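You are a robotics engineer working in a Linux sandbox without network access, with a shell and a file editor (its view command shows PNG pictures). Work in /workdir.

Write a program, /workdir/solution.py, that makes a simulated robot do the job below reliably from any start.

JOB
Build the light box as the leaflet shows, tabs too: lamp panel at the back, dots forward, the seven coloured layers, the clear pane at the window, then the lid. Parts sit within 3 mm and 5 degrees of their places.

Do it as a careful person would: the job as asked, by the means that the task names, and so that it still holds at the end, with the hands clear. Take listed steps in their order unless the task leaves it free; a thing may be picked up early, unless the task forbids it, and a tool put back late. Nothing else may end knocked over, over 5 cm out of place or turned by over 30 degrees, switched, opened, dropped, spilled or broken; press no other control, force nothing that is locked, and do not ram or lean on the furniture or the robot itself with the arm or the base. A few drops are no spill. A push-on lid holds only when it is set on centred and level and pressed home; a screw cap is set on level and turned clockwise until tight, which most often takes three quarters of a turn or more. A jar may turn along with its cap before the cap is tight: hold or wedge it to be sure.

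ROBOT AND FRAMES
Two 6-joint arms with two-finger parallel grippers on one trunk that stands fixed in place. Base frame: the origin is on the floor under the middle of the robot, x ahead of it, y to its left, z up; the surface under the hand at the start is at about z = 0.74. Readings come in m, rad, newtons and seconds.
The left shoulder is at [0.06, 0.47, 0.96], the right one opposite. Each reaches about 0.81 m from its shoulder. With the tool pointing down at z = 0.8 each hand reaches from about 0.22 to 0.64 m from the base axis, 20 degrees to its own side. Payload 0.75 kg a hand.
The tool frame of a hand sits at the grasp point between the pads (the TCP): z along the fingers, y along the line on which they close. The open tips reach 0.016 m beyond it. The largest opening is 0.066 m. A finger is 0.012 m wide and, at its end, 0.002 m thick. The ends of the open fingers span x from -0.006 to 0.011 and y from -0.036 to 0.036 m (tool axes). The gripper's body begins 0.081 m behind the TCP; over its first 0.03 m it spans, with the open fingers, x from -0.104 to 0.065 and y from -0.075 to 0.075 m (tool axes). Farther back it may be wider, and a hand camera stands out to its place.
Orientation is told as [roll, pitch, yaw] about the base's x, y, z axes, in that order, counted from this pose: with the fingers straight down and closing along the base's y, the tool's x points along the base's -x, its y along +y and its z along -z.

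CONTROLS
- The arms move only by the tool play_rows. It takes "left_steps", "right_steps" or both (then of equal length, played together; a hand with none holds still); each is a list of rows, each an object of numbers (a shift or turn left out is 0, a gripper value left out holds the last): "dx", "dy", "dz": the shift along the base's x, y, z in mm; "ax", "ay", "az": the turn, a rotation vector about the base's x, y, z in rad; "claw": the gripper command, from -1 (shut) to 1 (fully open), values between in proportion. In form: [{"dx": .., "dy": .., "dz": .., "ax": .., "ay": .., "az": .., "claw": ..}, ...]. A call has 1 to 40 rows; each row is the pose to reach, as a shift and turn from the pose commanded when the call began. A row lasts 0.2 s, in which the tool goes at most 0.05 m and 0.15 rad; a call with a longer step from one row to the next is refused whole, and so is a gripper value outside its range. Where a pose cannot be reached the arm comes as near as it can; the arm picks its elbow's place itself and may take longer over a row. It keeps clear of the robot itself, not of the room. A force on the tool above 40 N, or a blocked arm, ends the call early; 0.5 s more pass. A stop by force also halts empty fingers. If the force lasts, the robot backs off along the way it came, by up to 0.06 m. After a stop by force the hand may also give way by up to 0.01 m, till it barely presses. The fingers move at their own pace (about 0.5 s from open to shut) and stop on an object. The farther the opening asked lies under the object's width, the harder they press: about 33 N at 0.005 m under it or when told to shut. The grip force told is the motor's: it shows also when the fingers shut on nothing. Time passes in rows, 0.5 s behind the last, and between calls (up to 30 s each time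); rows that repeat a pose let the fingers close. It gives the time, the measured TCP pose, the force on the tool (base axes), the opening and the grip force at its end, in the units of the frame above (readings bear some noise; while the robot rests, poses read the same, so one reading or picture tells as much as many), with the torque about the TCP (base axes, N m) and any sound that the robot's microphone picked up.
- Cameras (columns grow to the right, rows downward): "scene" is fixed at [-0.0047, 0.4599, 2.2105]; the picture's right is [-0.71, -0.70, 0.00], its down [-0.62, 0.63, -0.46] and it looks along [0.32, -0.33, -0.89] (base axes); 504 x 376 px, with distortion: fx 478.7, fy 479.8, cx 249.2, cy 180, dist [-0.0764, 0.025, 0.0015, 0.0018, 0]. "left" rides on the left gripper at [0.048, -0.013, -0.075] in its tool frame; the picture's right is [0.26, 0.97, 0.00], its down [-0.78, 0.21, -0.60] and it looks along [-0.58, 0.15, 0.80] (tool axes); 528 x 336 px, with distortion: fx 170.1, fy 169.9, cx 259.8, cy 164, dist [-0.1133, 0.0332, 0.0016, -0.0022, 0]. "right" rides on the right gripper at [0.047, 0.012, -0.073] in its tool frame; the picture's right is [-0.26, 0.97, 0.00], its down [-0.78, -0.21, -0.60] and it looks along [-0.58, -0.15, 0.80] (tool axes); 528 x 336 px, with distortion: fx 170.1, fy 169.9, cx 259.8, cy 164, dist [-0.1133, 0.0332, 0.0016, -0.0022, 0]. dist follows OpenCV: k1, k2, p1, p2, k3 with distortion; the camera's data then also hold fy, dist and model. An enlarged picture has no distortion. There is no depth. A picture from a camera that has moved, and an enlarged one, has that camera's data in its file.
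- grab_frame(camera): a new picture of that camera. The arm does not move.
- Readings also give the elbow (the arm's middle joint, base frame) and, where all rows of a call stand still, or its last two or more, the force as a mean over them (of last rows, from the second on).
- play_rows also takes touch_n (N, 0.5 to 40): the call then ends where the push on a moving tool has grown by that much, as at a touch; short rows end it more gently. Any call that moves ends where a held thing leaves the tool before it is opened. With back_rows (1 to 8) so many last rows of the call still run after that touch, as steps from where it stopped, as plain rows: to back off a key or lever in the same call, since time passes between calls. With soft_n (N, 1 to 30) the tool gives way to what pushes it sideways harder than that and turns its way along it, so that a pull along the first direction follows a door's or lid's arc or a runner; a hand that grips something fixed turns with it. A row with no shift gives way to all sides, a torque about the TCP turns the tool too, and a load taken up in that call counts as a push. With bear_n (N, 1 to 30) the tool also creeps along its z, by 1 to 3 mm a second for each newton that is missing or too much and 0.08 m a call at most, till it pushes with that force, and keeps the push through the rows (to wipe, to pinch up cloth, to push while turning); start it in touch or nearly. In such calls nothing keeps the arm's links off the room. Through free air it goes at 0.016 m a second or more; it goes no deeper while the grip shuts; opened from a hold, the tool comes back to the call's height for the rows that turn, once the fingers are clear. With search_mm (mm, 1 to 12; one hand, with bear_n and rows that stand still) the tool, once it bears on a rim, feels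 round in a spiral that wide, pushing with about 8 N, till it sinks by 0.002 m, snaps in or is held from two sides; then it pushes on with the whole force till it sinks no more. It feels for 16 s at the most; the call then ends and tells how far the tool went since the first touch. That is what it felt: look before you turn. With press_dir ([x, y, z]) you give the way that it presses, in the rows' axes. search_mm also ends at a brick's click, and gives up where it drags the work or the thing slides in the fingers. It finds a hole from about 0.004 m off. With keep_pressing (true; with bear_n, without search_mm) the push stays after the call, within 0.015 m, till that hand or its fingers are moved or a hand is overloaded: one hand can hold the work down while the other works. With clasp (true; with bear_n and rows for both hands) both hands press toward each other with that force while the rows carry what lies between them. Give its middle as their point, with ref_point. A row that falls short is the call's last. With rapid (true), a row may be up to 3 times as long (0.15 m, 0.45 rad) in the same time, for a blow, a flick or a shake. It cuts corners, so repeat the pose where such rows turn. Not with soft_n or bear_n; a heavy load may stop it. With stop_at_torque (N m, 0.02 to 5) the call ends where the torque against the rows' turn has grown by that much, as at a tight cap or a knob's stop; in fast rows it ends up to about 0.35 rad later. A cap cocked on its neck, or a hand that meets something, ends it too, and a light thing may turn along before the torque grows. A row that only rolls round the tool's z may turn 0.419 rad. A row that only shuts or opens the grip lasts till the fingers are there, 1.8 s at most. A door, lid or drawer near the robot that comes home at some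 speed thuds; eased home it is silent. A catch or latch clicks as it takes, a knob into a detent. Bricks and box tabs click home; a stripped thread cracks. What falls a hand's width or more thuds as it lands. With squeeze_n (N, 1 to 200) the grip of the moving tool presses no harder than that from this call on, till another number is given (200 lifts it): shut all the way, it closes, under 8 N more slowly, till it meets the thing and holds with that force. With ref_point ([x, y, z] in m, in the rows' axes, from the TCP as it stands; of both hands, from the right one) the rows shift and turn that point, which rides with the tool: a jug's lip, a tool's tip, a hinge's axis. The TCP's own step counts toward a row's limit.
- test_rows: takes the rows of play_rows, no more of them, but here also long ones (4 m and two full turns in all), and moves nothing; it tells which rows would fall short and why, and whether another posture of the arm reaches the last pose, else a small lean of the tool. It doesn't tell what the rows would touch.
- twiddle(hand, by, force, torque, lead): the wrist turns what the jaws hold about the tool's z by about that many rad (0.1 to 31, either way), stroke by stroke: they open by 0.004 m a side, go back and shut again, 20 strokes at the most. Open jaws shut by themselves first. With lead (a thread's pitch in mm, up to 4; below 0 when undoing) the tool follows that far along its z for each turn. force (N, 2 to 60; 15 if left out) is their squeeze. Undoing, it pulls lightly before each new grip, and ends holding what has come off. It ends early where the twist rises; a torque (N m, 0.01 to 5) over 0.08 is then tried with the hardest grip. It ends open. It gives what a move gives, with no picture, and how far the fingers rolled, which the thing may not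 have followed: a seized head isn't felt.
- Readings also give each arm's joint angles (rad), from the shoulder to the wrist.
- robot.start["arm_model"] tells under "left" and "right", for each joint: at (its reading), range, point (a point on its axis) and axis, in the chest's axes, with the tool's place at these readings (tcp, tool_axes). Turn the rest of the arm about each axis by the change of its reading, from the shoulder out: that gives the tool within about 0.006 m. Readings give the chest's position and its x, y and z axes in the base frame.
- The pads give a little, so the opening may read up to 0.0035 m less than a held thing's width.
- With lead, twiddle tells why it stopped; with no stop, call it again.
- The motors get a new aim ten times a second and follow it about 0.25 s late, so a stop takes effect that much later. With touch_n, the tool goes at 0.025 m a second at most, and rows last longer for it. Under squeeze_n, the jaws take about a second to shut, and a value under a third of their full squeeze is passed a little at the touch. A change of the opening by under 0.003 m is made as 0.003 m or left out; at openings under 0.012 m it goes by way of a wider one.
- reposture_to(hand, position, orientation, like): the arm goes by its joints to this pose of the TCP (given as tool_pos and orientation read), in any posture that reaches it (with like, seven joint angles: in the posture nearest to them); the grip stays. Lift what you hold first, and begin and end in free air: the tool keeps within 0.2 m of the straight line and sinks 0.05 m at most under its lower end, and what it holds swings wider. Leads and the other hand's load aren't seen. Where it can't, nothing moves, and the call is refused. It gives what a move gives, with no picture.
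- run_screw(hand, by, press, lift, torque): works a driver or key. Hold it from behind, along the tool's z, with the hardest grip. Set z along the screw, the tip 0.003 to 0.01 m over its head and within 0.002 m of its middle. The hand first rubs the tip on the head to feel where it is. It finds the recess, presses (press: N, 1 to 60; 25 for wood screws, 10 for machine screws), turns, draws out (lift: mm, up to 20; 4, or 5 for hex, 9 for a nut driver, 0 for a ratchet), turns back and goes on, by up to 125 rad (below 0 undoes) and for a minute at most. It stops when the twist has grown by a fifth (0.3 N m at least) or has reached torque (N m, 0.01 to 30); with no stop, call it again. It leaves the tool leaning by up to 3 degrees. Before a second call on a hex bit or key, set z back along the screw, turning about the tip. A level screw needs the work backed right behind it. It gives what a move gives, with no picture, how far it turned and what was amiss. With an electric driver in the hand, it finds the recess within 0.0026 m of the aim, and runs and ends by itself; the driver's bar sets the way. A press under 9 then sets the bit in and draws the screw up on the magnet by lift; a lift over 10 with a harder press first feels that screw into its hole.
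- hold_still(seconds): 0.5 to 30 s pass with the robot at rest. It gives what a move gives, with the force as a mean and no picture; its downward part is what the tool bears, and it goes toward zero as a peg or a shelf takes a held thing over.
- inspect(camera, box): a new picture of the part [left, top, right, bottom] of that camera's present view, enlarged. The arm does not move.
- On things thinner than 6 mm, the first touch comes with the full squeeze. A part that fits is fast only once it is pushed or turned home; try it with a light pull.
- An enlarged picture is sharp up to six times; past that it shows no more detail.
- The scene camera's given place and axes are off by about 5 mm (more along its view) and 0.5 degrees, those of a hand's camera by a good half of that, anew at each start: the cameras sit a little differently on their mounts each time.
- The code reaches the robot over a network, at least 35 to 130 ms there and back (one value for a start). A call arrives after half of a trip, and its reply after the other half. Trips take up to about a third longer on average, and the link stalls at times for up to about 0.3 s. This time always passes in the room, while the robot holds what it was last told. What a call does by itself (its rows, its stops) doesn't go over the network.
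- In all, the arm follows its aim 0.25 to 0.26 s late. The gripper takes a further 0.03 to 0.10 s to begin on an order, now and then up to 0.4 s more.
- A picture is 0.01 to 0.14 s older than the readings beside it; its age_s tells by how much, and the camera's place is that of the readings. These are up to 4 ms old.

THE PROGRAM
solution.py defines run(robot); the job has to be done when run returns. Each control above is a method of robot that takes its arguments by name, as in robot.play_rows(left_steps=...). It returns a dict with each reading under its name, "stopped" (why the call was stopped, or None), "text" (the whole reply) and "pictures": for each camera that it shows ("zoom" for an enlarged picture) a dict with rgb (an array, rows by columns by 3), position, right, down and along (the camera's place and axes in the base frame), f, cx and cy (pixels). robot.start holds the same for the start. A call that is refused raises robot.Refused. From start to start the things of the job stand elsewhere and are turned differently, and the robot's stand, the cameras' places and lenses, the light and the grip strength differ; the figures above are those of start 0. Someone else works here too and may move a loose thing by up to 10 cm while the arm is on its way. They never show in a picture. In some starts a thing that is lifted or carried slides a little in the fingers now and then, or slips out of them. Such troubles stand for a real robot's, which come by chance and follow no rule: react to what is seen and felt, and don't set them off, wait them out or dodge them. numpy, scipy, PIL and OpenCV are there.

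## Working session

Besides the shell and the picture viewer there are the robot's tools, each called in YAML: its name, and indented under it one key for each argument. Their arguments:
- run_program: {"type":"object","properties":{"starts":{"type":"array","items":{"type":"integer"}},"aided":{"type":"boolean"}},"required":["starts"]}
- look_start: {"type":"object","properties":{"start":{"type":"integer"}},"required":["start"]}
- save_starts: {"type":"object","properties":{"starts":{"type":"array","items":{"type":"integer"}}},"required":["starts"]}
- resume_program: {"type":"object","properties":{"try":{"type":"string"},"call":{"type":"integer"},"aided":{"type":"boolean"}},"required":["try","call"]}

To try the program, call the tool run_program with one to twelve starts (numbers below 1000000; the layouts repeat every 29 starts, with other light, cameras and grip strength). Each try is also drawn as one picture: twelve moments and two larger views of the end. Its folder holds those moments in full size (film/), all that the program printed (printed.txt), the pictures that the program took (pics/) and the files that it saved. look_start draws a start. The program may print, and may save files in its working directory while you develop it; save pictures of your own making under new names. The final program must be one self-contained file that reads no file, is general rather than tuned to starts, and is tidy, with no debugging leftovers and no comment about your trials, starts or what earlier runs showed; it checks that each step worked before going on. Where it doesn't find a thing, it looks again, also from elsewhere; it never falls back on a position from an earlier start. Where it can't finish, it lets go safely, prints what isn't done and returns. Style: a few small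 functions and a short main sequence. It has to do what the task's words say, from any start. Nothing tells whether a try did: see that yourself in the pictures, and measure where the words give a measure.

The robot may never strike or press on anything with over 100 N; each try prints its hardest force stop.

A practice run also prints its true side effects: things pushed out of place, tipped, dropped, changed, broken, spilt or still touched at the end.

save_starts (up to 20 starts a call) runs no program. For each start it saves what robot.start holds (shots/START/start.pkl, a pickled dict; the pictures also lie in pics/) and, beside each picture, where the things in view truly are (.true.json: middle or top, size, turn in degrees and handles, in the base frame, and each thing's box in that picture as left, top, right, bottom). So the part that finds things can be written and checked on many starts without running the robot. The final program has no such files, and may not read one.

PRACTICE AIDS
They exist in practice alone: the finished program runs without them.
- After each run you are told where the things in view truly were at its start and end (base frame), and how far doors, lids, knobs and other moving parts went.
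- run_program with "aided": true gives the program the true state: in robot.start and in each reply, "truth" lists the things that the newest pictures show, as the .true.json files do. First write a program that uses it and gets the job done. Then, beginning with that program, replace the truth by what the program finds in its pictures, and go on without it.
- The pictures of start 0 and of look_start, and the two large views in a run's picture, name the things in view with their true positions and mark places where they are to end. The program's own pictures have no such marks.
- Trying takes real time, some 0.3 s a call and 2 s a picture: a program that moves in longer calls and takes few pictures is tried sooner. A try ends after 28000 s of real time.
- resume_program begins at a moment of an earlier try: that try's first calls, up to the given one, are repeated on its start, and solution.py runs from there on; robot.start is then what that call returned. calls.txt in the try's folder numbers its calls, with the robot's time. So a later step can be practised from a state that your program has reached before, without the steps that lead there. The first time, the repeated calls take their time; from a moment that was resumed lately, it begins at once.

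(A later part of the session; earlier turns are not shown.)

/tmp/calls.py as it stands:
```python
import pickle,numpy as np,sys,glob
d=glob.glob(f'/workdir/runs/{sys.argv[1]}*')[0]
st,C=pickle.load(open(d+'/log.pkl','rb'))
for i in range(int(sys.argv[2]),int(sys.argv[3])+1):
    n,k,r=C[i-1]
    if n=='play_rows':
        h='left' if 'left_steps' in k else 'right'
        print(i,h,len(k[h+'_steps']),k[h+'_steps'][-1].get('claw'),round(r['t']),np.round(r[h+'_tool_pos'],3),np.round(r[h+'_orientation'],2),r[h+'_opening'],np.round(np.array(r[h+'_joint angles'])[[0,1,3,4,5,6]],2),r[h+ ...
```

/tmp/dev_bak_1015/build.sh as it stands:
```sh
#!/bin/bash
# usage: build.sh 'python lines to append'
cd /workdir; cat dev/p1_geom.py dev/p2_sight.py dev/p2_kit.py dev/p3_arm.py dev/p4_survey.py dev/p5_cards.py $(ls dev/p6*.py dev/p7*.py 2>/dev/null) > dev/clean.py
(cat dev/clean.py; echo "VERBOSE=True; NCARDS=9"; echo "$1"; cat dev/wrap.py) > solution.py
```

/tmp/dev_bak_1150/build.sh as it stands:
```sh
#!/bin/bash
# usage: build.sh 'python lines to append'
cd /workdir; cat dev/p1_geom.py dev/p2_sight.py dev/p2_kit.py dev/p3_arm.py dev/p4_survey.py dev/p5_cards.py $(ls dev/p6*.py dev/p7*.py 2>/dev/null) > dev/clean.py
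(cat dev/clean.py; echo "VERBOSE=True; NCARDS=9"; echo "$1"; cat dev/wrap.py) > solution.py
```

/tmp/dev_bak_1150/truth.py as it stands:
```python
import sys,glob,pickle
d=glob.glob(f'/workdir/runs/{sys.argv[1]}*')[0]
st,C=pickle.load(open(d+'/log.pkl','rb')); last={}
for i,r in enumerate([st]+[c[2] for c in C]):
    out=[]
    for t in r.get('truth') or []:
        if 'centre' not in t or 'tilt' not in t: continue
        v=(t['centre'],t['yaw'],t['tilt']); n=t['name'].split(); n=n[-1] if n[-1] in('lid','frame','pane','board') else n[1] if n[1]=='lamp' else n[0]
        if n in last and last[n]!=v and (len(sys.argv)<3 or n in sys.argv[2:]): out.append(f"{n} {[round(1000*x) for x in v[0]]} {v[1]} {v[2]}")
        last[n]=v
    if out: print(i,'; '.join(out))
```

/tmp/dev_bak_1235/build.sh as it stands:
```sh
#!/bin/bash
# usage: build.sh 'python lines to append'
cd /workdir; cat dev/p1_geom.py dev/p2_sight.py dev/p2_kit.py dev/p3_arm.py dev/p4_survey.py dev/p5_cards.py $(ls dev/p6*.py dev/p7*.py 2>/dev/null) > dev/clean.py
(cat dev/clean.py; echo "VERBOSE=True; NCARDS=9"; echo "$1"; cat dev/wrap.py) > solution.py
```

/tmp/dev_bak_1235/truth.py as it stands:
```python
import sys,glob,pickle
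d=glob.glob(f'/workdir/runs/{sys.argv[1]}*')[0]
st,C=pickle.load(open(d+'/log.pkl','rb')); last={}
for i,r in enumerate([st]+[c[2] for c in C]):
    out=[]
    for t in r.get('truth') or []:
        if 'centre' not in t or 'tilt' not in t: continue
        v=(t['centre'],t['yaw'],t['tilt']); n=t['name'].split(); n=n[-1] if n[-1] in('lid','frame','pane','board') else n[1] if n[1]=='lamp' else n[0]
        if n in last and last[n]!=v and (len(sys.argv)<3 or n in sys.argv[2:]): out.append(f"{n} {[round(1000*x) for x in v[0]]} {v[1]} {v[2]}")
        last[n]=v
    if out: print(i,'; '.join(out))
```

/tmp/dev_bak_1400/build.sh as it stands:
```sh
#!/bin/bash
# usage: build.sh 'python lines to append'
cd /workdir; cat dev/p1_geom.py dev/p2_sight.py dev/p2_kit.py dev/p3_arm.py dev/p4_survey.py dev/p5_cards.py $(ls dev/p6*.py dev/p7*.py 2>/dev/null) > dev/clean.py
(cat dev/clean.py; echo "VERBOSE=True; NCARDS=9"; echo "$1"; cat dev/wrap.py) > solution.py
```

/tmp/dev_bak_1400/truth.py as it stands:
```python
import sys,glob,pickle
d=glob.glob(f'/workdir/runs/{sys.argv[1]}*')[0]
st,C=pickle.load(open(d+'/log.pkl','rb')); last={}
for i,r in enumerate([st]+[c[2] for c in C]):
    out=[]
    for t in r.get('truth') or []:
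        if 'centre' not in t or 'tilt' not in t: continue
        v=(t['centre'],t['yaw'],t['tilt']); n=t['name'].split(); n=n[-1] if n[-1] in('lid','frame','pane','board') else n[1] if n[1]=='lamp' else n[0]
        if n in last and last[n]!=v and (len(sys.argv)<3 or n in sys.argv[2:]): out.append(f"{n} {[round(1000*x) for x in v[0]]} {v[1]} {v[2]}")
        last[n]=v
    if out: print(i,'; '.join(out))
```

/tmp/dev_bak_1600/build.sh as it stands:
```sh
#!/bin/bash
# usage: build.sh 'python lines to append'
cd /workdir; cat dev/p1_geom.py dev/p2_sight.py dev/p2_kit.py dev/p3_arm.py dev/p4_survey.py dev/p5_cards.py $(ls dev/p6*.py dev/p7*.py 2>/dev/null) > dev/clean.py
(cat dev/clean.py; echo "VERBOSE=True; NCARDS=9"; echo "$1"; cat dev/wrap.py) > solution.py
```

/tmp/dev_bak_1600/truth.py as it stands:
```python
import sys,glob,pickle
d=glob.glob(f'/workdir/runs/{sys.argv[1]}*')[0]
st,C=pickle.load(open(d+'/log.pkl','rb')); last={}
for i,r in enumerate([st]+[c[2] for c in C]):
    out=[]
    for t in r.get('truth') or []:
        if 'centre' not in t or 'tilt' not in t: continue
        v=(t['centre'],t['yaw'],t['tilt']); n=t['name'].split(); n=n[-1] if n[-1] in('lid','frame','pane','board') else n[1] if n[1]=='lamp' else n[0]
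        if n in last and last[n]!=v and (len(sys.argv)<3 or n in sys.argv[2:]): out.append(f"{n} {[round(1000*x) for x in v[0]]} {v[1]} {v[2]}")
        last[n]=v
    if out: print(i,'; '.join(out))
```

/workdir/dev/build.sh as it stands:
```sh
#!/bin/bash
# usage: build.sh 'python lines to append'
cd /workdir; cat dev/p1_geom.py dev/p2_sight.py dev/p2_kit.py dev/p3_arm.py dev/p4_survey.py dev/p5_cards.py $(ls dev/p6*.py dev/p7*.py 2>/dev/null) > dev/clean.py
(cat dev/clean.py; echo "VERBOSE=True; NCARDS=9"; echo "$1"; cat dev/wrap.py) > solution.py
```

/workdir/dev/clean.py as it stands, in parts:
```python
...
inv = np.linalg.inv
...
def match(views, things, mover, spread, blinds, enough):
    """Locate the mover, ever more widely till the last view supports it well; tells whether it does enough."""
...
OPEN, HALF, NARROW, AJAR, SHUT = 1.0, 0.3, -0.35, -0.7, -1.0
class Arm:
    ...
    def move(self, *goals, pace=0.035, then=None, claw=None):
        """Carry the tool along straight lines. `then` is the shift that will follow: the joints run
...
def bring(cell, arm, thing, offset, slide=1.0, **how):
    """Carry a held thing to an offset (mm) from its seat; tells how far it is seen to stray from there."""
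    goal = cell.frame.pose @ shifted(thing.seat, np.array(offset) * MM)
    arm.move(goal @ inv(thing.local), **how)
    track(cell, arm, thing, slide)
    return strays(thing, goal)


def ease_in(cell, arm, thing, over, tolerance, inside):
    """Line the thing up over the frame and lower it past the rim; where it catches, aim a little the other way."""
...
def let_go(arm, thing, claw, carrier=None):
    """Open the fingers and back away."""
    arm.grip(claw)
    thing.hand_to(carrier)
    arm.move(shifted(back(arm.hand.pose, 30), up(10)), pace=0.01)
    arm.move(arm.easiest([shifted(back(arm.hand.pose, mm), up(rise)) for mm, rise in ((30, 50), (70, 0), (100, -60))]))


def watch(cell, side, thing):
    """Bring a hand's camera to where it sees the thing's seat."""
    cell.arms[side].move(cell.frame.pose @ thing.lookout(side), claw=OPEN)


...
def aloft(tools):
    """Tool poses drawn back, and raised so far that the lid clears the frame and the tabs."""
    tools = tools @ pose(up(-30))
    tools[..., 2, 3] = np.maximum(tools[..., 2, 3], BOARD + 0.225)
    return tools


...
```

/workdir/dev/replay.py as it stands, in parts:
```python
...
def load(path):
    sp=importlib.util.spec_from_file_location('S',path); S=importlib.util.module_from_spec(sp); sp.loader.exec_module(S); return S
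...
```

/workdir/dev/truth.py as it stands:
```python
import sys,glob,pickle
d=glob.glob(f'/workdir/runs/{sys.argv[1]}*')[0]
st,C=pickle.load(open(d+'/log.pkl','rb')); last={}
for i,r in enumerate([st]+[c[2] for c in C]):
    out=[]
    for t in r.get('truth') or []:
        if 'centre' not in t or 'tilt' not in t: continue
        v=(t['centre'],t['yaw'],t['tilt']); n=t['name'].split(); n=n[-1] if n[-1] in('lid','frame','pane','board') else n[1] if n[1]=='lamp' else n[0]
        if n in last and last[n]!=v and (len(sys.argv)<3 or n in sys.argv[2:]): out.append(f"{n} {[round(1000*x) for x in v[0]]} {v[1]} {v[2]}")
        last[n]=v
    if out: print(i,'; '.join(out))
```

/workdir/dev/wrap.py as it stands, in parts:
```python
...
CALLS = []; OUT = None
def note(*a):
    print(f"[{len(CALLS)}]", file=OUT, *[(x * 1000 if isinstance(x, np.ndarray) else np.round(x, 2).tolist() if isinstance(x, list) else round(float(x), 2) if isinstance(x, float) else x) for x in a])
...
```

run_program:
  starts: [200,221,225,234]
  aided: true

```text
start 200: the program ran to its end; ended at 1004 s after 670 calls; force stops 0; side effects: none; picture: runs/041_start200/film.png
truly, at the start (base frame, m): clear pane middle [0.432, -0.175, 0.801], turned -90.0 degrees; purple landscape layer middle [0.492, 0.235, 0.801], turned -90.0 degrees; blue landscape layer middle [0.465, -0.175, 0.801], turned -90.0 degrees; teal landscape layer middle [0.452, 0.235, 0.801], turned -90.0 degrees; green landscape layer middle [0.502, -0.175, 0.801], turned -90.0 degrees; yellow landscape layer middle [0.572, 0.235, 0.801], turned -90.0 degrees; orange landscape layer middle [0.532, 0.235, 0.801], turned -90.0 degrees; pink landscape layer middle [0.537, -0.175, 0.801], turned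 -90.0 degrees; white lamp panel middle [0.612, 0.235, 0.801], turned -90.0 degrees; wooden light box lid middle [0.647, -0.149, 0.776], turned 152.0 degrees; white light box frame middle [0.495, 0.03, 0.794], turned -90.0 degrees
truly, at the end (base frame, m): clear pane middle [0.451, 0.03, 0.809], turned -90.0 degrees; purple landscape layer middle [0.462, 0.03, 0.809], turned -90.0 degrees; blue landscape layer middle [0.473, 0.03, 0.809], turned -90.0 degrees; teal landscape layer middle [0.484, 0.03, 0.809], turned -90.0 degrees; orange landscape layer middle [0.516, 0.03, 0.809], turned -90.0 degrees; wooden light box lid middle [0.496, 0.029, 0.861], turned 90.0 degrees
Trouble: the fingers missed the pink layer
Trouble: the lid does not go in
The light box is built.
cpu 148 t 1004.0 calls 670 pics 264

start 221: the program ran to its end; ended at 968 s after 663 calls; force stops 0; side effects: none; picture: runs/041_start221/film.png
truly, at the start (base frame, m): clear pane middle [0.432, -0.275, 0.801], turned -90.0 degrees; purple landscape layer middle [0.492, 0.135, 0.801], turned -90.0 degrees; blue landscape layer middle [0.465, -0.275, 0.801], turned -90.0 degrees; teal landscape layer middle [0.452, 0.135, 0.801], turned -90.0 degrees; green landscape layer middle [0.502, -0.275, 0.801], turned -90.0 degrees; yellow landscape layer middle [0.572, 0.135, 0.801], turned -90.0 degrees; orange landscape layer middle [0.532, 0.135, 0.801], turned -90.0 degrees; pink landscape layer middle [0.537, -0.275, 0.801], turned -90.0 degrees; white lamp panel middle [0.612, 0.135, 0.801], turned -90.0 degrees; wooden light box lid middle [0.656, -0.165, 0.776], turned 13.0 degrees; white light box frame middle [0.495, -0.07, 0.794], turned -90.0 degrees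; slate project board middle [0.565, -0.07, 0.755], turned -90.0 degrees
truly, at the end (base frame, m): clear pane middle [0.263, -0.385, 0.741], turned -13.0 degrees; purple landscape layer middle [0.462, -0.069, 0.809], turned -90.0 degrees; blue landscape layer middle [0.473, -0.07, 0.809], turned -90.0 degrees; teal landscape layer middle [0.484, -0.07, 0.809], turned -90.0 degrees; green landscape layer middle [0.495, -0.07, 0.809], turned -90.0 degrees; yellow landscape layer middle [0.506, -0.07, 0.809], turned -90.0 degrees; orange landscape layer middle [0.517, -0.07, 0.809], turned -90.0 degrees; pink landscape layer middle [0.527, -0.07, 0.809], turned -90.0 degrees; white lamp panel middle [0.539, -0.07, 0.809], turned -90.0 degrees; wooden light box lid middle [0.656, -0.165, 0.776], turned 13.0 degrees
531 STOPPED stopped in row 9 (right hand): the held thing left the tool; the commanded pose is now the measured one
Trouble: the left arm was stopped: stopped in row 9 (right hand): the held thing left the tool; the commanded pose is now the measured one
Trouble: the clear pane is not to be seen
Trouble: the clear pane is not to be seen
Trouble: the clear pane is not to be seen
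Trouble: the clear pane is not to be seen
Trouble: the clear pane is not to be seen
Trouble: the clear pane is not to be seen
Trouble: the clear pane is not to be seen
Trouble: the clear pane is not to be seen
Trouble: the clear pane is not to be seen
Not in place: clear pane, lid
cpu 138 t 967.5 calls 663 pics 268

start 225: the program ran to its end; ended at 772 s after 520 calls; force stops 0; side effects: none; picture: runs/041_start225/film.png
truly, at the start (base frame, m): clear pane middle [0.432, -0.275, 0.801], turned -90.0 degrees; purple landscape layer middle [0.492, 0.135, 0.801], turned -90.0 degrees; blue landscape layer middle [0.465, -0.275, 0.801], turned -90.0 degrees; teal landscape layer middle [0.452, 0.135, 0.801], turned -90.0 degrees; green landscape layer middle [0.502, -0.275, 0.801], turned -90.0 degrees; yellow landscape layer middle [0.572, 0.135, 0.801], turned -90.0 degrees; orange landscape layer middle [0.532, 0.135, 0.801], turned -90.0 degrees; pink landscape layer middle [0.537, -0.275, 0.801], turned -90.0 degrees; white lamp panel middle [0.612, 0.135, 0.801], turned -90.0 degrees; wooden light box lid middle [0.648, -0.235, 0.776], turned -80.0 degrees; white light box frame middle [0.495, -0.07, 0.794], turned -90.0 degrees; teal box lid flap middle [0.6, 0.814, 0.741], turned to 0.0 degrees (shut 90.0, open 0.0); slate project board middle [0.565, -0.07, 0.755], turned -90.0 degrees; teal box lid middle [0.6, 0.908, 0.741], turned to 0.0 degrees (shut 90.0, open 0.0); teal box right back ear middle [0.491, 1.008, 0.741], turned to 0.0 degrees (shut 90.0, open 0.0)
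truly, at the end (base frame, m): clear pane middle [0.451, -0.07, 0.809], turned -90.0 degrees; purple landscape layer middle [0.461, -0.07, 0.809], turned -90.0 degrees; blue landscape layer middle [0.472, -0.07, 0.809], turned -90.0 degrees; teal landscape layer middle [0.484, -0.07, 0.809], turned -90.0 degrees; yellow landscape layer middle [0.505, -0.07, 0.809], turned -90.0 degrees; orange landscape layer middle [0.517, -0.07, 0.809], turned -90.0 degrees; wooden light box lid middle [0.495, -0.07, 0.861], turned -90.0 degrees
truly, parts that move: teal box lid flap turns from 90 (shut) to 0 (open) degrees: 0 at the start, 0 to 0 on the way, 0 at the end; teal box lid turns from 90 (shut) to 0 (open) degrees: 0 at the start, 0 to 0 on the way, 0 at the end; teal box right back ear turns from 90 (shut) to 0 (open) degrees: 0 at the start, 0 to 0 on the way, 0 at the end
The light box is built.
cpu 123 t 771.9 calls 520 pics 197

start 234: the program ran to its end; ended at 783 s after 534 calls; force stops 0; side effects: none; picture: runs/041_start234/film.png
truly, at the start (base frame, m): clear pane middle [0.432, -0.275, 0.801], turned -90.0 degrees; purple landscape layer middle [0.492, 0.135, 0.801], turned -90.0 degrees; blue landscape layer middle [0.465, -0.275, 0.801], turned -90.0 degrees; teal landscape layer middle [0.452, 0.135, 0.801], turned -90.0 degrees; green landscape layer middle [0.502, -0.275, 0.801], turned -90.0 degrees; yellow landscape layer middle [0.572, 0.135, 0.801], turned -90.0 degrees; orange landscape layer middle [0.532, 0.135, 0.801], turned -90.0 degrees; pink landscape layer middle [0.537, -0.275, 0.801], turned -90.0 degrees; white lamp panel middle [0.612, 0.135, 0.801], turned -90.0 degrees; wooden light box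 lid middle [0.662, -0.195, 0.776], turned -99.0 degrees; white light box frame middle [0.495, -0.07, 0.794], turned -90.0 degrees; slate project board middle [0.565, -0.07, 0.755], turned -90.0 degrees; teal box lid flap middle [0.6, 0.814, 0.741], turned to 0.0 degrees (shut 90.0, open 0.0); teal box right lid wing middle [0.501, 0.905, 0.741], turned to 0.0 degrees (shut 90.0, open 0.0); teal box lid middle [0.6, 0.908, 0.741], turned to 0.0 degrees (shut 90.0, open 0.0)
truly, at the end (base frame, m): clear pane middle [0.451, -0.071, 0.809], turned -90.0 degrees; purple landscape layer middle [0.462, -0.07, 0.809], turned -90.0 degrees; teal landscape layer middle [0.484, -0.07, 0.809], turned -90.0 degrees; orange landscape layer middle [0.516, -0.07, 0.809], turned -90.0 degrees; wooden light box lid middle [0.494, -0.069, 0.861], turned -90.0 degrees
truly, parts that move: teal box lid flap turns from 90 (shut) to 0 (open) degrees: 0 at the start, 0 to 0 on the way, 0 at the end; teal box right lid wing turns from 90 (shut) to 0 (open) degrees: 0 at the start, 0 to 0 on the way, 0 at the end; teal box lid turns from 90 (shut) to 0 (open) degrees: 0 at the start, 0 to 0 on the way, 0 at the end
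The light box is built.
cpu 102 t 782.9 calls 534 pics 194
```

```bash
cd /workdir; for s in 200 221 225 234; do echo == $s; grep -E "INDUCE|grip |TROUBLE" runs/041_start$s/notes.txt | sed 's/\[0\.[0-9]*, .*//; s/\[1\.0, .*//' | cut -c1-90 | head -22| paste - - ; done; sed -n '/grip clear/,/TROUBLE/p' runs/041_start221/notes.txt | cut -c1-170; python /tmp/calls.py 041_start221 509 533; python dev/truth.py 041_start221 pane | tail -n 22
```

```text
== 200
[24] INDUCE lamp 0.34 0.0	[31] grip lamp  True [  3.4   0.1  -0.7   5.8 355.1  -2.5] 
[94] INDUCE pink 0.33 15.0	[97] TROUBLE the fingers missed the pink layer
[125] grip pink  False [ 2.  -0.2 -1.6 -0.7 -4.5  0. ] 	[174] INDUCE orange 0.15 0.0
[181] grip orang False [  1.7   0.1   1.9   6.4 165.1  -5.8] 	[204] INDUCE yellow 0.23 5.0
[211] grip yello True [ -0.5   0.3   5.7   4.7 244.9  -3.1] 	[255] INDUCE green 0.15 9.0
[262] grip green True [ -2.3  -1.3  12.6   0.3 149.8  12. ] 	[307] INDUCE teal 0.22 0.0
[314] grip teal  True [ -2.6   0.5  -0.8   2.5 281.8 -11. ] 	[356] INDUCE blue 0.36 5.0
[363] grip blue  True [ -3.3  -0.4   2.1   9.1 336.3   3. ] 	[423] INDUCE purple 0.51 0.0
[430] grip purpl True [ -1.6   0.1   0.9  -2.9 518.   -2.7] 	[488] INDUCE clear 0.44 0.0
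[495] grip clear True [ -1.   -2.4  -0.4  24.4 407.5   0.7] 	[612] TROUBLE the lid does not go in
== 221
[20] INDUCE lamp 0.33 9.0	[27] grip lamp  True [ -1.5  -1.1   9.8   9.6 320.4   0.7] 
[69] INDUCE pink 0.58 5.0	[76] grip pink  True [ -1.5  -0.3   3.7   7.2 561.3  -1.4] 
[134] INDUCE orange 0.47 0.0	[141] grip orang True [ -2.3  -0.4   0.5  12.2 451.4  -2.2] 
[202] INDUCE yellow 0.32 15.0	[209] grip yello True [ -3.3   0.6  12.7   4.8 313.   -6.2] 
[256] INDUCE green 0.37 9.0	[263] grip green True [ -2.1  -1.3  10.6   8.1 361.2   7.1] 
[318] INDUCE teal 0.4 9.0	[325] grip teal  True [ -3.3   0.4   6.3   4.9 396.8  -2.7] 
[391] INDUCE blue 0.58 5.0	[398] grip blue  True [ -3.7  -1.7   3.4  12.5 568.9  -0.7] 
[456] INDUCE purple 0.39 5.0	[463] grip purpl True [ -4.3   0.7   4.    4.6 375.   -5. ] 
[526] INDUCE clear 0.27 15.0	[531] TROUBLE the left arm was stopped: stopped in row 9 (right hand): the held thing left
[546] TROUBLE the clear pane is not to be seen	[561] TROUBLE the clear pane is not to be seen
[575] TROUBLE the clear pane is not to be seen	[589] TROUBLE the clear pane is not to be seen
== 225
[23] INDUCE lamp 0.26 13.0	[30] grip lamp  True [  0.2   3.5  14.7 -22.9 297.9  -0.1] 
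[69] INDUCE pink 0.41 5.0	[76] grip pink  True [  1.7  -0.9   0.5   8.4 411.2   2.7] 
[131] INDUCE orange 0.22 0.0	[138] grip orang False [ -0.    3.5   0.  -16.3 219.1 -16.7] 
[166] INDUCE yellow 0.3 0.0	[173] grip yello True [  0.7   1.7  -0.9  -9.1 302.   -2.9] 
[215] INDUCE green 0.5 5.0	[222] grip green True [  2.5  -1.1   1.2   5.2 505.9   8.6] 
[279] INDUCE teal 0.16 13.0	[286] grip teal  True [  0.1   2.3  12.8 -10.5 175.2 -19.8] 
[340] INDUCE blue 0.17 0.0	[347] grip blue  False [ -1.4  -0.5  -0.5  -0.1 170.4   5.5] 
[373] INDUCE purple 0.19 15.0	[380] grip purpl True [  0.7   1.7  10.7  -9.4 203.7 -10.8] 
[431] INDUCE clear 0.27 5.0	[438] grip clear True [  5.5  -1.1   3.3  14.5 269.3   4.2] 
== 234
[21] INDUCE lamp 0.17 0.0	[28] grip lamp  False [ -1.1   0.1   0.1  -1.3 181.5   1.5] 
[57] INDUCE pink 0.19 9.0	[64] grip pink  True [ -4.7   2.3  13.  -18.4 165.1  -5.8] 
[103] INDUCE orange 0.48 5.0	[110] grip orang True [ -3.6   0.4  -0.3  -2.6 494.6  -4.4] 
[170] INDUCE yellow 0.34 13.0	[177] grip yello True [ -2.9   0.2  13.1  -1.9 344.9  -0.5] 
[237] INDUCE green 0.13 13.0	[244] grip green True [ -2.    1.2  17.5 -19.3 525.3  10.9] 
[301] INDUCE teal 0.27 9.0	[308] grip teal  True [ -2.4   0.2   8.3   0.9 268.2  -8.6] 
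[349] INDUCE blue 0.19 9.0	[356] grip blue  True [ -1.5  -0.4  10.1   0.  171.5   3.9] 
[395] INDUCE purple 0.29 5.0	[402] grip purpl True [ -1.7  -0.1   1.4   0.1 284.8  -8.4] 
[446] INDUCE clear 0.2 15.0	[453] grip clear True [  0.1   1.   15.7 -13.5 191.4  13. ] 
510 left 6 None 781 [ 0.466 -0.004  0.916] [-0.03 -0.88 -1.52] 0.0011 [ 0.67  0.69  1.26  0.96  0.82 -1.42] [0.2461, 0.3229, 1.1541] 
513 left 9 None 785 [ 0.465 -0.003  0.872] [ 0.02 -0.87 -1.55] 0.0011 [ 0.68  0.74  1.32  1.04  0.72 -1.56] [0.252, 0.3159, 1.142] 
514 left 3 -0.7 786 [ 0.465 -0.003  0.872] [ 0.02 -0.87 -1.55] 0.0101 [ 0.68  0.74  1.32  1.04  0.72 -1.56] [0.252, 0.3159, 1.142] 
515 left 5 None 788 [0.465 0.02  0.9  ] [ 0.03 -0.87 -1.56] 0.0101 [ 0.64  0.65  1.39  1.02  0.76 -1.56] [0.2431, 0.3331, 1.164] 
516 left 4 None 790 [0.467 0.041 0.973] [ 0.03 -0.88 -1.56] 0.0101 [ 0.6   0.51  1.37  0.92  0.87 -1.42] [0.2239, 0.357, 1.1919] 
517 right 2 1.0 790 [ 0.352 -0.117  0.957] [ 0.08 -0.77 -0.08] 0.066 [ 1.16  0.19  1.87 -0.92  0.91  1.73] [0.1071, -0.3639, 1.2429] 
519 right 33 0.3 798 [ 0.418 -0.368  0.929] [ 0.1  -0.96  1.4 ] 0.043 [-0.18  0.23  2.05  1.02  1.27 -2.17] [0.1851, -0.4919, 1.238] 
521 right 7 -0.35 802 [ 0.444 -0.363  0.855] [ 0.08 -0.92  1.4 ] 0.021 [-0.14  0.44  2.    1.08  1.12 -2.3 ] [0.241, -0.495, 1.2049] 
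523 right 5 None 804 [ 0.441 -0.343  0.835] [ 0.08 -0.92  1.39] 0.021 [-0.09  0.48  2.02  1.14  1.06 -2.34] [0.2519, -0.4869, 1.198] 
525 right 2 None 805 [ 0.446 -0.345  0.838] [ 0.08 -0.93  1.38] 0.021 [-0.09  0.49  2.01  1.15  1.08 -2.33] [0.2529, -0.4882, 1.1971] 
527 right 7 None 808 [ 0.451 -0.364  0.843] [ 0.12 -1.18  1.34] 0.021 [-0.21  0.61  1.97  1.28  1.3  -2.51] [0.2758, -0.515, 1.1719] 
528 right 3 -1.0 809 [ 0.451 -0.364  0.844] [ 0.12 -1.19  1.33] 0.0007 [-0.21  0.61  1.97  1.28  1.3  -2.51] [0.2758, -0.515, 1.1719] 
529 right 5 None 811 [ 0.449 -0.363  0.876] [ 0.14 -1.19  1.32] 0.0007 [-0.21  0.52  1.99  1.26  1.33 -2.43] [0.2561, -0.5112, 1.191] 
530 right 6 None 813 [ 0.443 -0.358  1.032] [ 0.12 -1.23  1.38] 0.0 [-0.2   0.19  1.89  1.21  1.52 -2.05] [0.172, -0.493, 1.2439] 
531 left 22 1.0 815 [0.413 0.004 0.971] [-0.14 -0.37 -1.01] 0.066 [ 0.86  0.6   1.03  0.22  1.17 -0.24] [0.203, 0.3051, 1.1741] stopped in row 9 (right hand):
532 left 4 None 817 [ 0.413 -0.002  1.012] [-0.13 -0.4  -1.03] 0.066 [ 0.86  0.59  0.92  0.21  1.26 -0.23] [0.201, 0.3057, 1.1759] 
533 left 16 None 821 [0.303 0.421 1.021] [-0.04 -0.31  0.51] 0.066 [ 0.37 -0.52  2.22 -0.22  1.22  0.92] [-0.031, 0.505, 1.2502] 
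528 pane [432, -275, 802] -90.0 3
529 pane [431, -284, 816] -90.0 16
530 pane [431, -285, 962] -90.0 23
531 pane [263, -385, 741] -13.0 90
```

```bash
cd /workdir; cat dev/events.py | head -40; grep -l "left the tool" runs/*/printed.txt runs/*/notes.txt 2>/dev/null | xargs -n1 dirname | sort -u | tr '\n' ' '; echo; for d in runs/*/; do if [ -f $d/notes.txt ] && ! grep -q "def take(arm, thing, width):$" <(sed -n '/^VERBOSE/,$p' $d/solution.py); then g=$(grep -E "^\[[0-9]+\] grip .* True" $d/notes.txt | sed 's/\] \[.*//' | cut -c1-70 | head -3 | tr '\n' ';'); [ -n "$g" ] && echo $(basename $d) $g; fi; done
```

```text
"""events.py RUNPREFIX...: moments at which a held thing moved relative to the hand, by truth"""
import glob,sys,pickle,numpy as np
from scipy.spatial.transform import Rotation as R
for d in sorted(sum((glob.glob(f'/workdir/runs/{a}*') for a in sys.argv[1:]),[])):
    try: st,C=pickle.load(open(d+'/log.pkl','rb'))
    except Exception: continue
    out=[]; prev={}; n0={}
    for i,(n,k,r) in enumerate(C,1):
        if n!='play_rows': continue
        T={t['name']:t for t in r.get('truth') or [] if 'centre' in t and 'tilt' in t and t['centre'][2]>0.76 and 'frame' not in t['name'] and 'leaflet' not in t['name']}
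        for h in('left','right'):
            if h+'_steps' not in k: continue
            p=np.array(r[h+'_tool_pos']); shut=r[h+'_grip_force']>10
            if h in prev and prev[h][0] in T and shut:
                nm,dist,tilt,t0=prev[h]; t=T[nm]; dd=np.linalg.norm(p-t['centre']); n0[h]+=1
                if abs(dd-dist)>0.007 or (t['tilt']-tilt>6): out.append(f"{nm.split()[0 if 'lid' not in nm else -1][:5]}@{i} move{n0[h]} t+{r['t']-t0:.0f} d{1000*(dd-dist):.0f} tilt{t['tilt']}")
                prev[h]=(nm,dd,t['tilt'],t0)
            elif shut and T and h not in prev:
                nm=min(T,key=lambda a:np.linalg.norm(p-T[a]['centre'])); prev[h]=(nm,np.linalg.norm(p-T[nm]['centre']),T[nm]['tilt'],r['t']); n0[h]=0
            elif not shut: prev.pop(h,None)
    if out: print(d[14:],' | '.join(out[:7]))
runs/017_start7 runs/019_start32 runs/022_start59 runs/022_start61 runs/027_start76 runs/027_start87 runs/033_start179 runs/033_start184 runs/035_start24 runs/035_start25 runs/038_start24 runs/041_start221 
028_start119 [288] grip purpl True [ 0.3 0.2 3.9 0.9 328.2 -7.5;
028_start120 [27] grip lamp True [ 9.3 0.8 2.2 -8.5 80.6 -1. ;
028_start127 [276] grip clear True [17.7 0. 4. 26.1 4.1 5.6;
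033_start174 [258] grip teal True [ 5.9 4.7 -10.5 -33.7 -24.2 -15.2;[280] grip teal True [ 7. 3.5 -10.2 -16.7 -24.2 -21.9;
033_start179 [127] grip orang True [ 6.1 -3.8 12.1 26.2 84.6 1.9;[304] grip teal True [ 6.3 -4.1 14.1 35.2 202. 7.1;
033_start180 [166] grip orang True [-6.9 -6.4 6.9 33.6 -5.7 8.9;
033_start184 [206] grip green True [-5.4 -5.6 11.6 41.6 97.3 14.6;
033_start186 [179] grip yello True [ 6.2 0.6 6.8 -6.2 565. 0.6;
033_start192 [281] grip blue True [ 5.3 4.3 16.2 -9. 86.3 -31.2;[412] grip clear True [ 6.4 6.3 13.9 -34.8 70.6 -33.4;
034_start174 [255] grip teal True [ 8.2 2.9 -11.5 -16.3 -28.9 -14.5;[296] grip teal True [ 7.9 3.5 -13. -19.2 -13.3 -19.4;
034_start181 [103] grip pink True [ 8.9 5.3 -8.9 -42. 6.7 -12.1;
034_start183 [165] grip yello True [ -7. -4.4 15.1 30.8 100.4 7.5;[241] grip green True [ -8.8 0.3 -13.5 -7.9 -74.4 4.8;
034_start187 [104] grip pink True [-6. -0.9 9.1 7. 21.2 -1.3;
034_start190 [44] grip lamp True [ -0.1 1.5 -9.2 -6.1 101.8 -0.7;[80] grip lamp True [ 10. 5.3 9. -43.9 114.6 -6.8;[94] grip lamp True [ 1.3 -0.6 18.5 4. 116.1 4.4;
038_start24 [3] grip green True [ 8.9 1.2 16.4 5.7 860.8 0.3;
039_start24 [3] grip green True [ 9.8 -0.3 15.2 6.3 853.6 1.6;
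```

```bash
cd /workdir; for r in 017_start7 019_start32 022_start59 022_start61 027_start76 027_start87 033_start179 033_start184 035_start24 035_start25; do echo "== $r: $(grep -h -m2 'left the tool' runs/$r/printed.txt | cut -c1-70 | head -1) ... $(tail -n 2 runs/$r/printed.txt | head -1 | cut -c1-60)"; n=$(grep -h -m1 -o -E "^[0-9]+ STOPPED" runs/$r/printed.txt | cut -d' ' -f1); [ -n "$n" ] && [ -f runs/$r/log.pkl ] && python dev/truth.py $r | awk -v n=$n '$1>=n-3 && $1<=n+2' | cut -c1-150; done; python dev/events.py 02 031 032
```

```text
== 017_start7: 19 STOPPED stopped in row 5 (left hand): the held thing left the tool; ... topped: stopped in row 5 (left hand): the held thing left th
17 teal [450, 235, 801] -90.0 0; green [501, -175, 801] -90.0 1; yellow [570, 235, 801] -90.0 0; orange [530, 235, 801] -90.0 0; pink [535, -175, 801]
18 green [500, -175, 801] -90.0 0; lamp [614, 236, 829] -90.0 3
19 lamp [613, 329, 801] -90.0 4
== 019_start32: 19 STOPPED stopped in row 5 (left hand): the held thing left the tool; ... lamp panel: the left arm was stopped: stopped in row 3 (left
17 pane [430, -175, 801] -90.0 0; teal [450, 235, 801] -90.0 0; green [500, -175, 801] -90.0 0; lamp [612, 235, 801] -90.0 3
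18 lamp [614, 235, 831] -90.0 3
19 lamp [607, 307, 801] -89.0 3
== 022_start59: 160 STOPPED stopped in row 1 (left hand): the held thing left the tool ... Not in place: yellow layer, green layer, teal layer, blue la
157 purple [493, 235, 801] -90.0 4; yellow [481, 102, 900] -148.0 67
159 yellow [483, 103, 903] -150.0 71
160 teal [451, 237, 802] -90.0 1; yellow [475, 152, 797] 169.0 26
== 022_start61: 275 STOPPED stopped in row 5 (right hand): the held thing left the too ... The light box is built.
274 pane [431, -175, 802] -89.0 1
275 pane [430, -197, 801] -90.0 0
== 027_start76: 186 STOPPED stopped in row 6 (right hand): the held thing left the too ... The light box is built.
183 green [495, -70, 882] -90.0 0
186 purple [493, 135, 801] -90.0 3; green [495, -70, 809] -90.0 0
== 027_start87: 96 STOPPED stopped in row 5 (left hand): the held thing left the tool; ... The light box is built.
95 orange [529, 234, 802] -90.0 0
96 orange [530, 251, 801] -90.0 0
== 033_start179: 497 STOPPED stopped in row 5 (right hand): the held thing left the too ... The light box is built.
496 lid [666, -103, 777] 34.0 0
497 lid [656, -105, 776] 33.0 0
== 033_start184: 446 STOPPED stopped in row 6 (right hand): the held thing left the too ... The light box is built.
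445 lid [664, -158, 777] -144.0 0
446 lid [657, -158, 776] -143.0 0
== 035_start24: Trouble: the right arm was stopped: stopped in row 3 (right hand): the ... Trouble: the green layer is not to be seen
== 035_start25: Trouble: the left arm was stopped: stopped in row 5 (left hand): the h ... Trouble: the left arm was stopped: stopped in row 5 (left ha
022_start32 lid@329 move2 t+6 d-2 tilt8 | lid@333 move3 t+14 d3 tilt29
022_start59 yello@121 move2 t+3 d16 tilt41 | yello@123 move3 t+6 d-6 tilt78 | yello@142 move7 t+40 d-7 tilt72 | yello@160 move12 t+65 d110 tilt26 | yello@161 move13 t+66 d9 tilt26 | yello@162 move14 t+71 d234 tilt26
022_start60 blue@24 move1 t+2 d22 tilt0 | blue@25 move2 t+3 d106 tilt0 | blue@27 move3 t+8 d33 tilt0 | blue@30 move4 t+10 d-20 tilt0 | blue@34 move6 t+15 d-12 tilt0 | blue@43 move9 t+23 d-10 tilt0 | blue@46 move10 t+26 d9 tilt0
022_start61 clear@280 move2 t+13 d117 tilt0 | clear@281 move3 t+18 d200 tilt0
025_start60 white@31 move4 t+12 d4 tilt31
026_start30 white@31 move3 t+8 d-3 tilt34 | pink@79 move3 t+6 d-2 tilt24 | orang@126 move3 t+6 d-1 tilt18 | yello@181 move3 t+11 d-3 tilt34 | green@229 move3 t+6 d-1 tilt10 | teal@259 move3 t+11 d-1 tilt29 | blue@304 move3 t+7 d-3 tilt32
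026_start60 pink@88 move3 t+10 d-4 tilt25 | orang@141 move3 t+6 d-0 tilt17 | yello@193 move3 t+12 d2 tilt33 | green@240 move3 t+6 d-2 tilt13 | teal@302 move3 t+7 d1 tilt31 | blue@350 move3 t+7 d-5 tilt33 | purpl@395 move3 t+6 d1 tilt20
027_start100 blue@231 move1 t+2 d4 tilt8
027_start47 lid@365 move3 t+12 d13 tilt1
027_start76 green@186 move9 t+26 d29 tilt0 | green@191 move10 t+35 d111 tilt0 | green@192 move11 t+41 d281 tilt0 | lid@382 move3 t+12 d12 tilt1
027_start87 orang@96 move1 t+2 d10 tilt0 | orang@97 move2 t+5 d135 tilt0 | orang@98 move3 t+10 d215 tilt0
027_start94 blue@219 move2 t+3 d12 tilt35
028_start119 purpl@285 move2 t+4 d5 tilt18
028_start120 pink@77 move1 t+2 d5 tilt9
028_start127 lid@339 move3 t+12 d8 tilt2
028_start131 teal@193 move1 t+2 d5 tilt10
028_start134 lid@354 move3 t+12 d13 tilt1
029_start125 lid@334 move1 t+6 d133 tilt11 | lid@335 move2 t+10 d277 tilt11
029_start132 lid@355 move1 t+6 d132 tilt8 | lid@356 move2 t+10 d288 tilt8
031_start116 purpl@234 move1 t+2 d4 tilt9
031_start149 lid@410 move4 t+22 d1 tilt30 | lid@418 move7 t+38 d-10 tilt32 | lid@424 move8 t+52 d9 tilt57 | lid@502 move4 t+12 d1 tilt30
```

```bash
cd /workdir; cat > /tmp/exp_lid.py <<'E'
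_fcards = find_cards
def find_cards(cell):
    _fcards(cell); cell.cards.clear()
def put_lid_on(cell, arm, lid):
    watch(cell, -arm.side, lid)
    arm.move(aloft(arm.hand.pose), aloft(cell.frame.pose @ lid.seat @ inv(lid.local)))
    res = []
    for h in (16, 13, 18, 16, 13, 18, 13, 16, 18):
        bring(cell, arm, lid, [0, 0, 60], 5, pace=0.015)
        bring(cell, arm, lid, [0, 0, 35], 1.5, pace=0.01)
        n0 = len(CALLS); note("HOVER", h)
        try: ease_in(cell, arm, lid, [0, 0, h], [1.3, 1.3, 3.5], [0, 0, -3])
        except Trouble as t: note("TROUBLE", t)
    let_go(arm, lid, HALF, cell.frame)
E
dev/build.sh "VERBOSE=False
$(cat /tmp/exp_lid.py)"; python -c "import solution"
cat > /tmp/lidstat.py <<'E'
import re,glob,sys,numpy as np,pickle
from scipy.spatial.transform import Rotation as R
np.set_printoptions(precision=2,suppress=True); tot={}
for d in sorted(sum((glob.glob(f'/workdir/runs/{a}*') for a in sys.argv[1:]),[])):
    st,C=pickle.load(open(d+'/log.pkl','rb')); h=None; S={}
    for l in open(d+'/notes.txt'):
        if 'HOVER' in l: h=l.split('HOVER')[1].strip(); s=S.setdefault(h,dict(n=0,m=0,c=0,E=[])); s['n']+=1
        if h is None: continue
        if 'CAUGHT' in l: s['c']+=1
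        m=re.match(r'\[(\d+)\] held lid +\[([^\]]*)\]',l)
        if m:
            v=np.array(m[2].split(),float); T=C[int(m[1])-1][2].get('truth') or []
            f=[t for t in T if 'frame' in t['name']]; o=[t for t in T if 'light box lid' in t['name']]
            if v[2]<25: s['m']+=1
            if f and o and 8<v[2]<25: s['E'].append(v[:3]+[0,0,85]+R.from_rotvec(v[3:]/1000).apply([0,0,28.5])-((np.array(o[0]['centre'])-f[0]['centre'])*1000+[0,0,46.5]))
    print(d[14:],' | '.join(f"{h}: m{s['m']} c{s['c']} {np.mean(s['E'],0)[:2]}{np.std(s['E'],0)[:2]}" for h,s in sorted(S.items())))
    for h,s in S.items(): tot[h]=tot.get(h,0)+np.array([s['n'],s['m'],s['c']])
print(tot)
E
```

```text
(no output)
```

run_program:
  starts: [200,132,91,33,180,186]
  aided: true

```text
start 200: the program ran to its end; ended at 249 s after 205 calls; force stops 0; side effects: none; picture: runs/042_start200/film.png
truly, at the start (base frame, m): clear pane middle [0.432, -0.175, 0.801], turned -90.0 degrees; purple landscape layer middle [0.492, 0.235, 0.801], turned -90.0 degrees; blue landscape layer middle [0.465, -0.175, 0.801], turned -90.0 degrees; teal landscape layer middle [0.452, 0.235, 0.801], turned -90.0 degrees; green landscape layer middle [0.502, -0.175, 0.801], turned -90.0 degrees; yellow landscape layer middle [0.572, 0.235, 0.801], turned -90.0 degrees; orange landscape layer middle [0.532, 0.235, 0.801], turned -90.0 degrees; pink landscape layer middle [0.537, -0.175, 0.801], turned -90.0 degrees; white lamp panel middle [0.612, 0.235, 0.801], turned -90.0 degrees; wooden light box lid middle [0.647, -0.149, 0.776], turned 152.0 degrees; white light box frame middle [0.495, 0.03, 0.794], turned -90.0 degrees
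truly, at the end (base frame, m): clear pane middle [0.432, -0.175, 0.801], turned -90.0 degrees; purple landscape layer middle [0.493, 0.235, 0.801], turned -90.0 degrees; blue landscape layer middle [0.465, -0.175, 0.801], turned -90.0 degrees; teal landscape layer middle [0.45, 0.235, 0.801], turned -90.0 degrees; green landscape layer middle [0.5, -0.175, 0.801], turned -90.0 degrees; yellow landscape layer middle [0.57, 0.235, 0.801], turned -90.0 degrees; orange landscape layer middle [0.53, 0.235, 0.801], turned -90.0 degrees; pink landscape layer middle [0.535, -0.175, 0.801], turned -90.0 degrees; white lamp panel middle [0.61, 0.235, 0.801], turned -90.0 degrees; wooden light box lid middle [0.495, 0.03, 0.861], turned 90.0 degrees
The light box is built.
cpu 25 t 248.6 calls 205 pics 97

start 132: the program ran to its end; ended at 219 s after 175 calls; force stops 0; side effects: none; picture: runs/042_start132/film.png
truly, at the start (base frame, m): clear pane middle [0.432, -0.175, 0.801], turned -90.0 degrees; purple landscape layer middle [0.492, 0.235, 0.801], turned -90.0 degrees; blue landscape layer middle [0.465, -0.175, 0.801], turned -90.0 degrees; teal landscape layer middle [0.452, 0.235, 0.801], turned -90.0 degrees; green landscape layer middle [0.502, -0.175, 0.801], turned -90.0 degrees; yellow landscape layer middle [0.572, 0.235, 0.801], turned -90.0 degrees; orange landscape layer middle [0.532, 0.235, 0.801], turned -90.0 degrees; pink landscape layer middle [0.537, -0.175, 0.801], turned -90.0 degrees; white lamp panel middle [0.612, 0.235, 0.801], turned -90.0 degrees; wooden light box lid middle [0.667, -0.171, 0.776], turned -63.0 degrees; white light box frame middle [0.495, 0.03, 0.794], turned -90.0 degrees; slate project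 board middle [0.565, 0.03, 0.755], turned -90.0 degrees
truly, at the end (base frame, m): clear pane middle [0.43, -0.175, 0.801], turned -90.0 degrees; purple landscape layer middle [0.493, 0.235, 0.801], turned -90.0 degrees; blue landscape layer middle [0.465, -0.175, 0.801], turned -90.0 degrees; teal landscape layer middle [0.45, 0.235, 0.801], turned -90.0 degrees; green landscape layer middle [0.5, -0.175, 0.801], turned -90.0 degrees; yellow landscape layer middle [0.57, 0.235, 0.801], turned -90.0 degrees; orange landscape layer middle [0.53, 0.235, 0.801], turned -90.0 degrees; pink landscape layer middle [0.535, -0.175, 0.801], turned -90.0 degrees; white lamp panel middle [0.61, 0.235, 0.801], turned -90.0 degrees; wooden light box lid middle [0.494, 0.028, 0.861], turned -91.0 degrees
The light box is built.
cpu 21 t 218.9 calls 175 pics 81

start 91: the program ran to its end; ended at 276 s after 222 calls; force stops 0; side effects: none; picture: runs/042_start91/film.png
truly, at the start (base frame, m): clear pane middle [0.432, -0.175, 0.801], turned -90.0 degrees; purple landscape layer middle [0.492, 0.235, 0.801], turned -90.0 degrees; blue landscape layer middle [0.465, -0.175, 0.801], turned -90.0 degrees; teal landscape layer middle [0.452, 0.235, 0.801], turned -90.0 degrees; green landscape layer middle [0.502, -0.175, 0.801], turned -90.0 degrees; yellow landscape layer middle [0.572, 0.235, 0.801], turned -90.0 degrees; orange landscape layer middle [0.532, 0.235, 0.801], turned -90.0 degrees; pink landscape layer middle [0.537, -0.175, 0.801], turned -90.0 degrees; white lamp panel middle [0.612, 0.235, 0.801], turned -90.0 degrees; wooden light box lid middle [0.672, -0.085, 0.776], turned -175.0 degrees; white light box frame middle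 [0.495, 0.03, 0.794], turned -90.0 degrees; teal box lid flap middle [0.6, 0.914, 0.741], turned to 0.0 degrees (shut 90.0, open 0.0); teal box right lid wing middle [0.501, 1.005, 0.741], turned to 0.0 degrees (shut 90.0, open 0.0)
truly, at the end (base frame, m): clear pane middle [0.43, -0.175, 0.801], turned -90.0 degrees; purple landscape layer middle [0.49, 0.235, 0.801], turned -90.0 degrees; blue landscape layer middle [0.465, -0.175, 0.801], turned -90.0 degrees; teal landscape layer middle [0.45, 0.235, 0.801], turned -90.0 degrees; green landscape layer middle [0.5, -0.175, 0.801], turned -90.0 degrees; yellow landscape layer middle [0.57, 0.235, 0.801], turned -90.0 degrees; orange landscape layer middle [0.53, 0.235, 0.801], turned -90.0 degrees; pink landscape layer middle [0.535, -0.175, 0.801], turned -90.0 degrees; white lamp panel middle [0.61, 0.235, 0.801], turned -90.0 degrees; wooden light box lid middle [0.495, 0.029, 0.861], turned -91.0 degrees
truly, parts that move: teal box lid flap turns from 90 (shut) to 0 (open) degrees: 0 at the start, 0 to 0 on the way, 0 at the end; teal box right lid wing turns from 90 (shut) to 0 (open) degrees: 0 at the start, 0 to 0 on the way, 0 at the end
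The light box is built.
cpu 26 t 276.2 calls 222 pics 101

start 33: the program ran to its end; ended at 289 s after 226 calls; force stops 0; side effects: none; picture: runs/042_start33/film.png
truly, at the start (base frame, m): clear pane middle [0.432, -0.175, 0.801], turned -90.0 degrees; purple landscape layer middle [0.492, 0.235, 0.801], turned -90.0 degrees; blue landscape layer middle [0.465, -0.175, 0.801], turned -90.0 degrees; teal landscape layer middle [0.452, 0.235, 0.801], turned -90.0 degrees; green landscape layer middle [0.502, -0.175, 0.801], turned -90.0 degrees; yellow landscape layer middle [0.572, 0.235, 0.801], turned -90.0 degrees; orange landscape layer middle [0.532, 0.235, 0.801], turned -90.0 degrees; pink landscape layer middle [0.537, -0.175, 0.801], turned -90.0 degrees; white lamp panel middle [0.612, 0.235, 0.801], turned -90.0 degrees; wooden light box lid middle [0.672, -0.085, 0.776], turned -175.0 degrees; white light box frame middle [0.495, 0.03, 0.794], turned -90.0 degrees; slate project board middle [0.565, 0.03, 0.755], turned -90.0 degrees; teal box lid flap middle [0.6, 0.914, 0.741], turned to 0.0 degrees (shut 90.0, open 0.0)
truly, at the end (base frame, m): clear pane middle [0.43, -0.175, 0.801], turned -90.0 degrees; purple landscape layer middle [0.489, 0.235, 0.801], turned -90.0 degrees; blue landscape layer middle [0.465, -0.175, 0.801], turned -90.0 degrees; teal landscape layer middle [0.45, 0.235, 0.801], turned -90.0 degrees; green landscape layer middle [0.5, -0.175, 0.801], turned -90.0 degrees; yellow landscape layer middle [0.57, 0.235, 0.801], turned -90.0 degrees; orange landscape layer middle [0.53, 0.235, 0.801], turned -90.0 degrees; pink landscape layer middle [0.535, -0.175, 0.801], turned -90.0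 degrees; white lamp panel middle [0.61, 0.235, 0.801], turned -90.0 degrees; wooden light box lid middle [0.492, 0.028, 0.861], turned -89.0 degrees
truly, parts that move: teal box lid flap turns from 90 (shut) to 0 (open) degrees: 0 at the start, 0 to 0 on the way, 0 at the end
The light box is built.
cpu 27 t 288.6 calls 226 pics 103

start 180: the program ran to its end; ended at 223 s after 178 calls; force stops 0; side effects: none; picture: runs/042_start180/film.png
truly, at the start (base frame, m): clear pane middle [0.432, -0.175, 0.801], turned -90.0 degrees; purple landscape layer middle [0.492, 0.235, 0.801], turned -90.0 degrees; blue landscape layer middle [0.465, -0.175, 0.801], turned -90.0 degrees; teal landscape layer middle [0.452, 0.235, 0.801], turned -90.0 degrees; green landscape layer middle [0.502, -0.175, 0.801], turned -90.0 degrees; yellow landscape layer middle [0.572, 0.235, 0.801], turned -90.0 degrees; orange landscape layer middle [0.532, 0.235, 0.801], turned -90.0 degrees; pink landscape layer middle [0.537, -0.175, 0.801], turned -90.0 degrees; white lamp panel middle [0.612, 0.235, 0.801], turned -90.0 degrees; wooden light box lid middle [0.649, -0.174, 0.776], turned 28.0 degrees; white light box frame middle [0.495, 0.03, 0.794], turned -90.0 degrees; teal box lid flap middle [0.6, 0.914, 0.741], turned to 0.0 degrees (shut 90.0, open 0.0)
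truly, at the end (base frame, m): clear pane middle [0.433, -0.175, 0.801], turned -90.0 degrees; purple landscape layer middle [0.489, 0.235, 0.801], turned -90.0 degrees; blue landscape layer middle [0.465, -0.175, 0.801], turned -90.0 degrees; teal landscape layer middle [0.45, 0.235, 0.801], turned -90.0 degrees; green landscape layer middle [0.5, -0.175, 0.801], turned -90.0 degrees; yellow landscape layer middle [0.57, 0.235, 0.801], turned -90.0 degrees; orange landscape layer middle [0.53, 0.235, 0.801], turned -90.0 degrees; pink landscape layer middle [0.535, -0.175, 0.801], turned -90.0 degrees; white lamp panel middle [0.61, 0.235, 0.801], turned -90.0 degrees; wooden light box lid middle [0.493, 0.027, 0.861], turned 90.0 degrees
truly, parts that move: teal box lid flap turns from 90 (shut) to 0 (open) degrees: 0 at the start, 0 to 0 on the way, 0 at the end
The light box is built.
cpu 21 t 223.3 calls 178 pics 83

start 186: the program ran to its end; ended at 434 s after 336 calls; force stops 0; side effects: none; picture: runs/042_start186/film.png
truly, at the start (base frame, m): clear pane middle [0.432, -0.175, 0.801], turned -90.0 degrees; purple landscape layer middle [0.492, 0.235, 0.801], turned -90.0 degrees; blue landscape layer middle [0.465, -0.175, 0.801], turned -90.0 degrees; teal landscape layer middle [0.452, 0.235, 0.801], turned -90.0 degrees; green landscape layer middle [0.502, -0.175, 0.801], turned -90.0 degrees; yellow landscape layer middle [0.572, 0.235, 0.801], turned -90.0 degrees; orange landscape layer middle [0.532, 0.235, 0.801], turned -90.0 degrees; pink landscape layer middle [0.537, -0.175, 0.801], turned -90.0 degrees; white lamp panel middle [0.612, 0.235, 0.801], turned -90.0 degrees; wooden light box lid middle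 [0.633, -0.085, 0.776], turned 88.0 degrees; white light box frame middle [0.495, 0.03, 0.794], turned -90.0 degrees; teal box lid flap middle [0.6, 0.914, 0.741], turned to 0.0 degrees (shut 90.0, open 0.0); slate project board middle [0.565, 0.03, 0.755], turned -90.0 degrees
truly, at the end (base frame, m): clear pane middle [0.433, -0.175, 0.801], turned -90.0 degrees; purple landscape layer middle [0.489, 0.235, 0.801], turned -90.0 degrees; blue landscape layer middle [0.465, -0.175, 0.801], turned -90.0 degrees; teal landscape layer middle [0.45, 0.235, 0.801], turned -90.0 degrees; green landscape layer middle [0.5, -0.175, 0.801], turned -90.0 degrees; yellow landscape layer middle [0.57, 0.235, 0.801], turned -90.0 degrees; orange landscape layer middle [0.53, 0.235, 0.801], turned -90.0 degrees; pink landscape layer middle [0.537, -0.175, 0.801], turned -90.0 degrees; white lamp panel middle [0.61, 0.235, 0.801], turned -90.0 degrees; wooden light box lid middle [0.495, 0.028, 0.861], turned 90.0 degrees
truly, parts that move: teal box lid flap turns from 90 (shut) to 0 (open) degrees: 0 at the start, 0 to 0 on the way, 0 at the end
166 STOPPED stopped in row 6 (right hand): the held thing left the tool; the commanded pose is now the measured one
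Trouble: the left camera does not show the frame where it should be
Trouble: the lid does not sit in its place
The light box is built.
cpu 37 t 433.6 calls 336 pics 152
```

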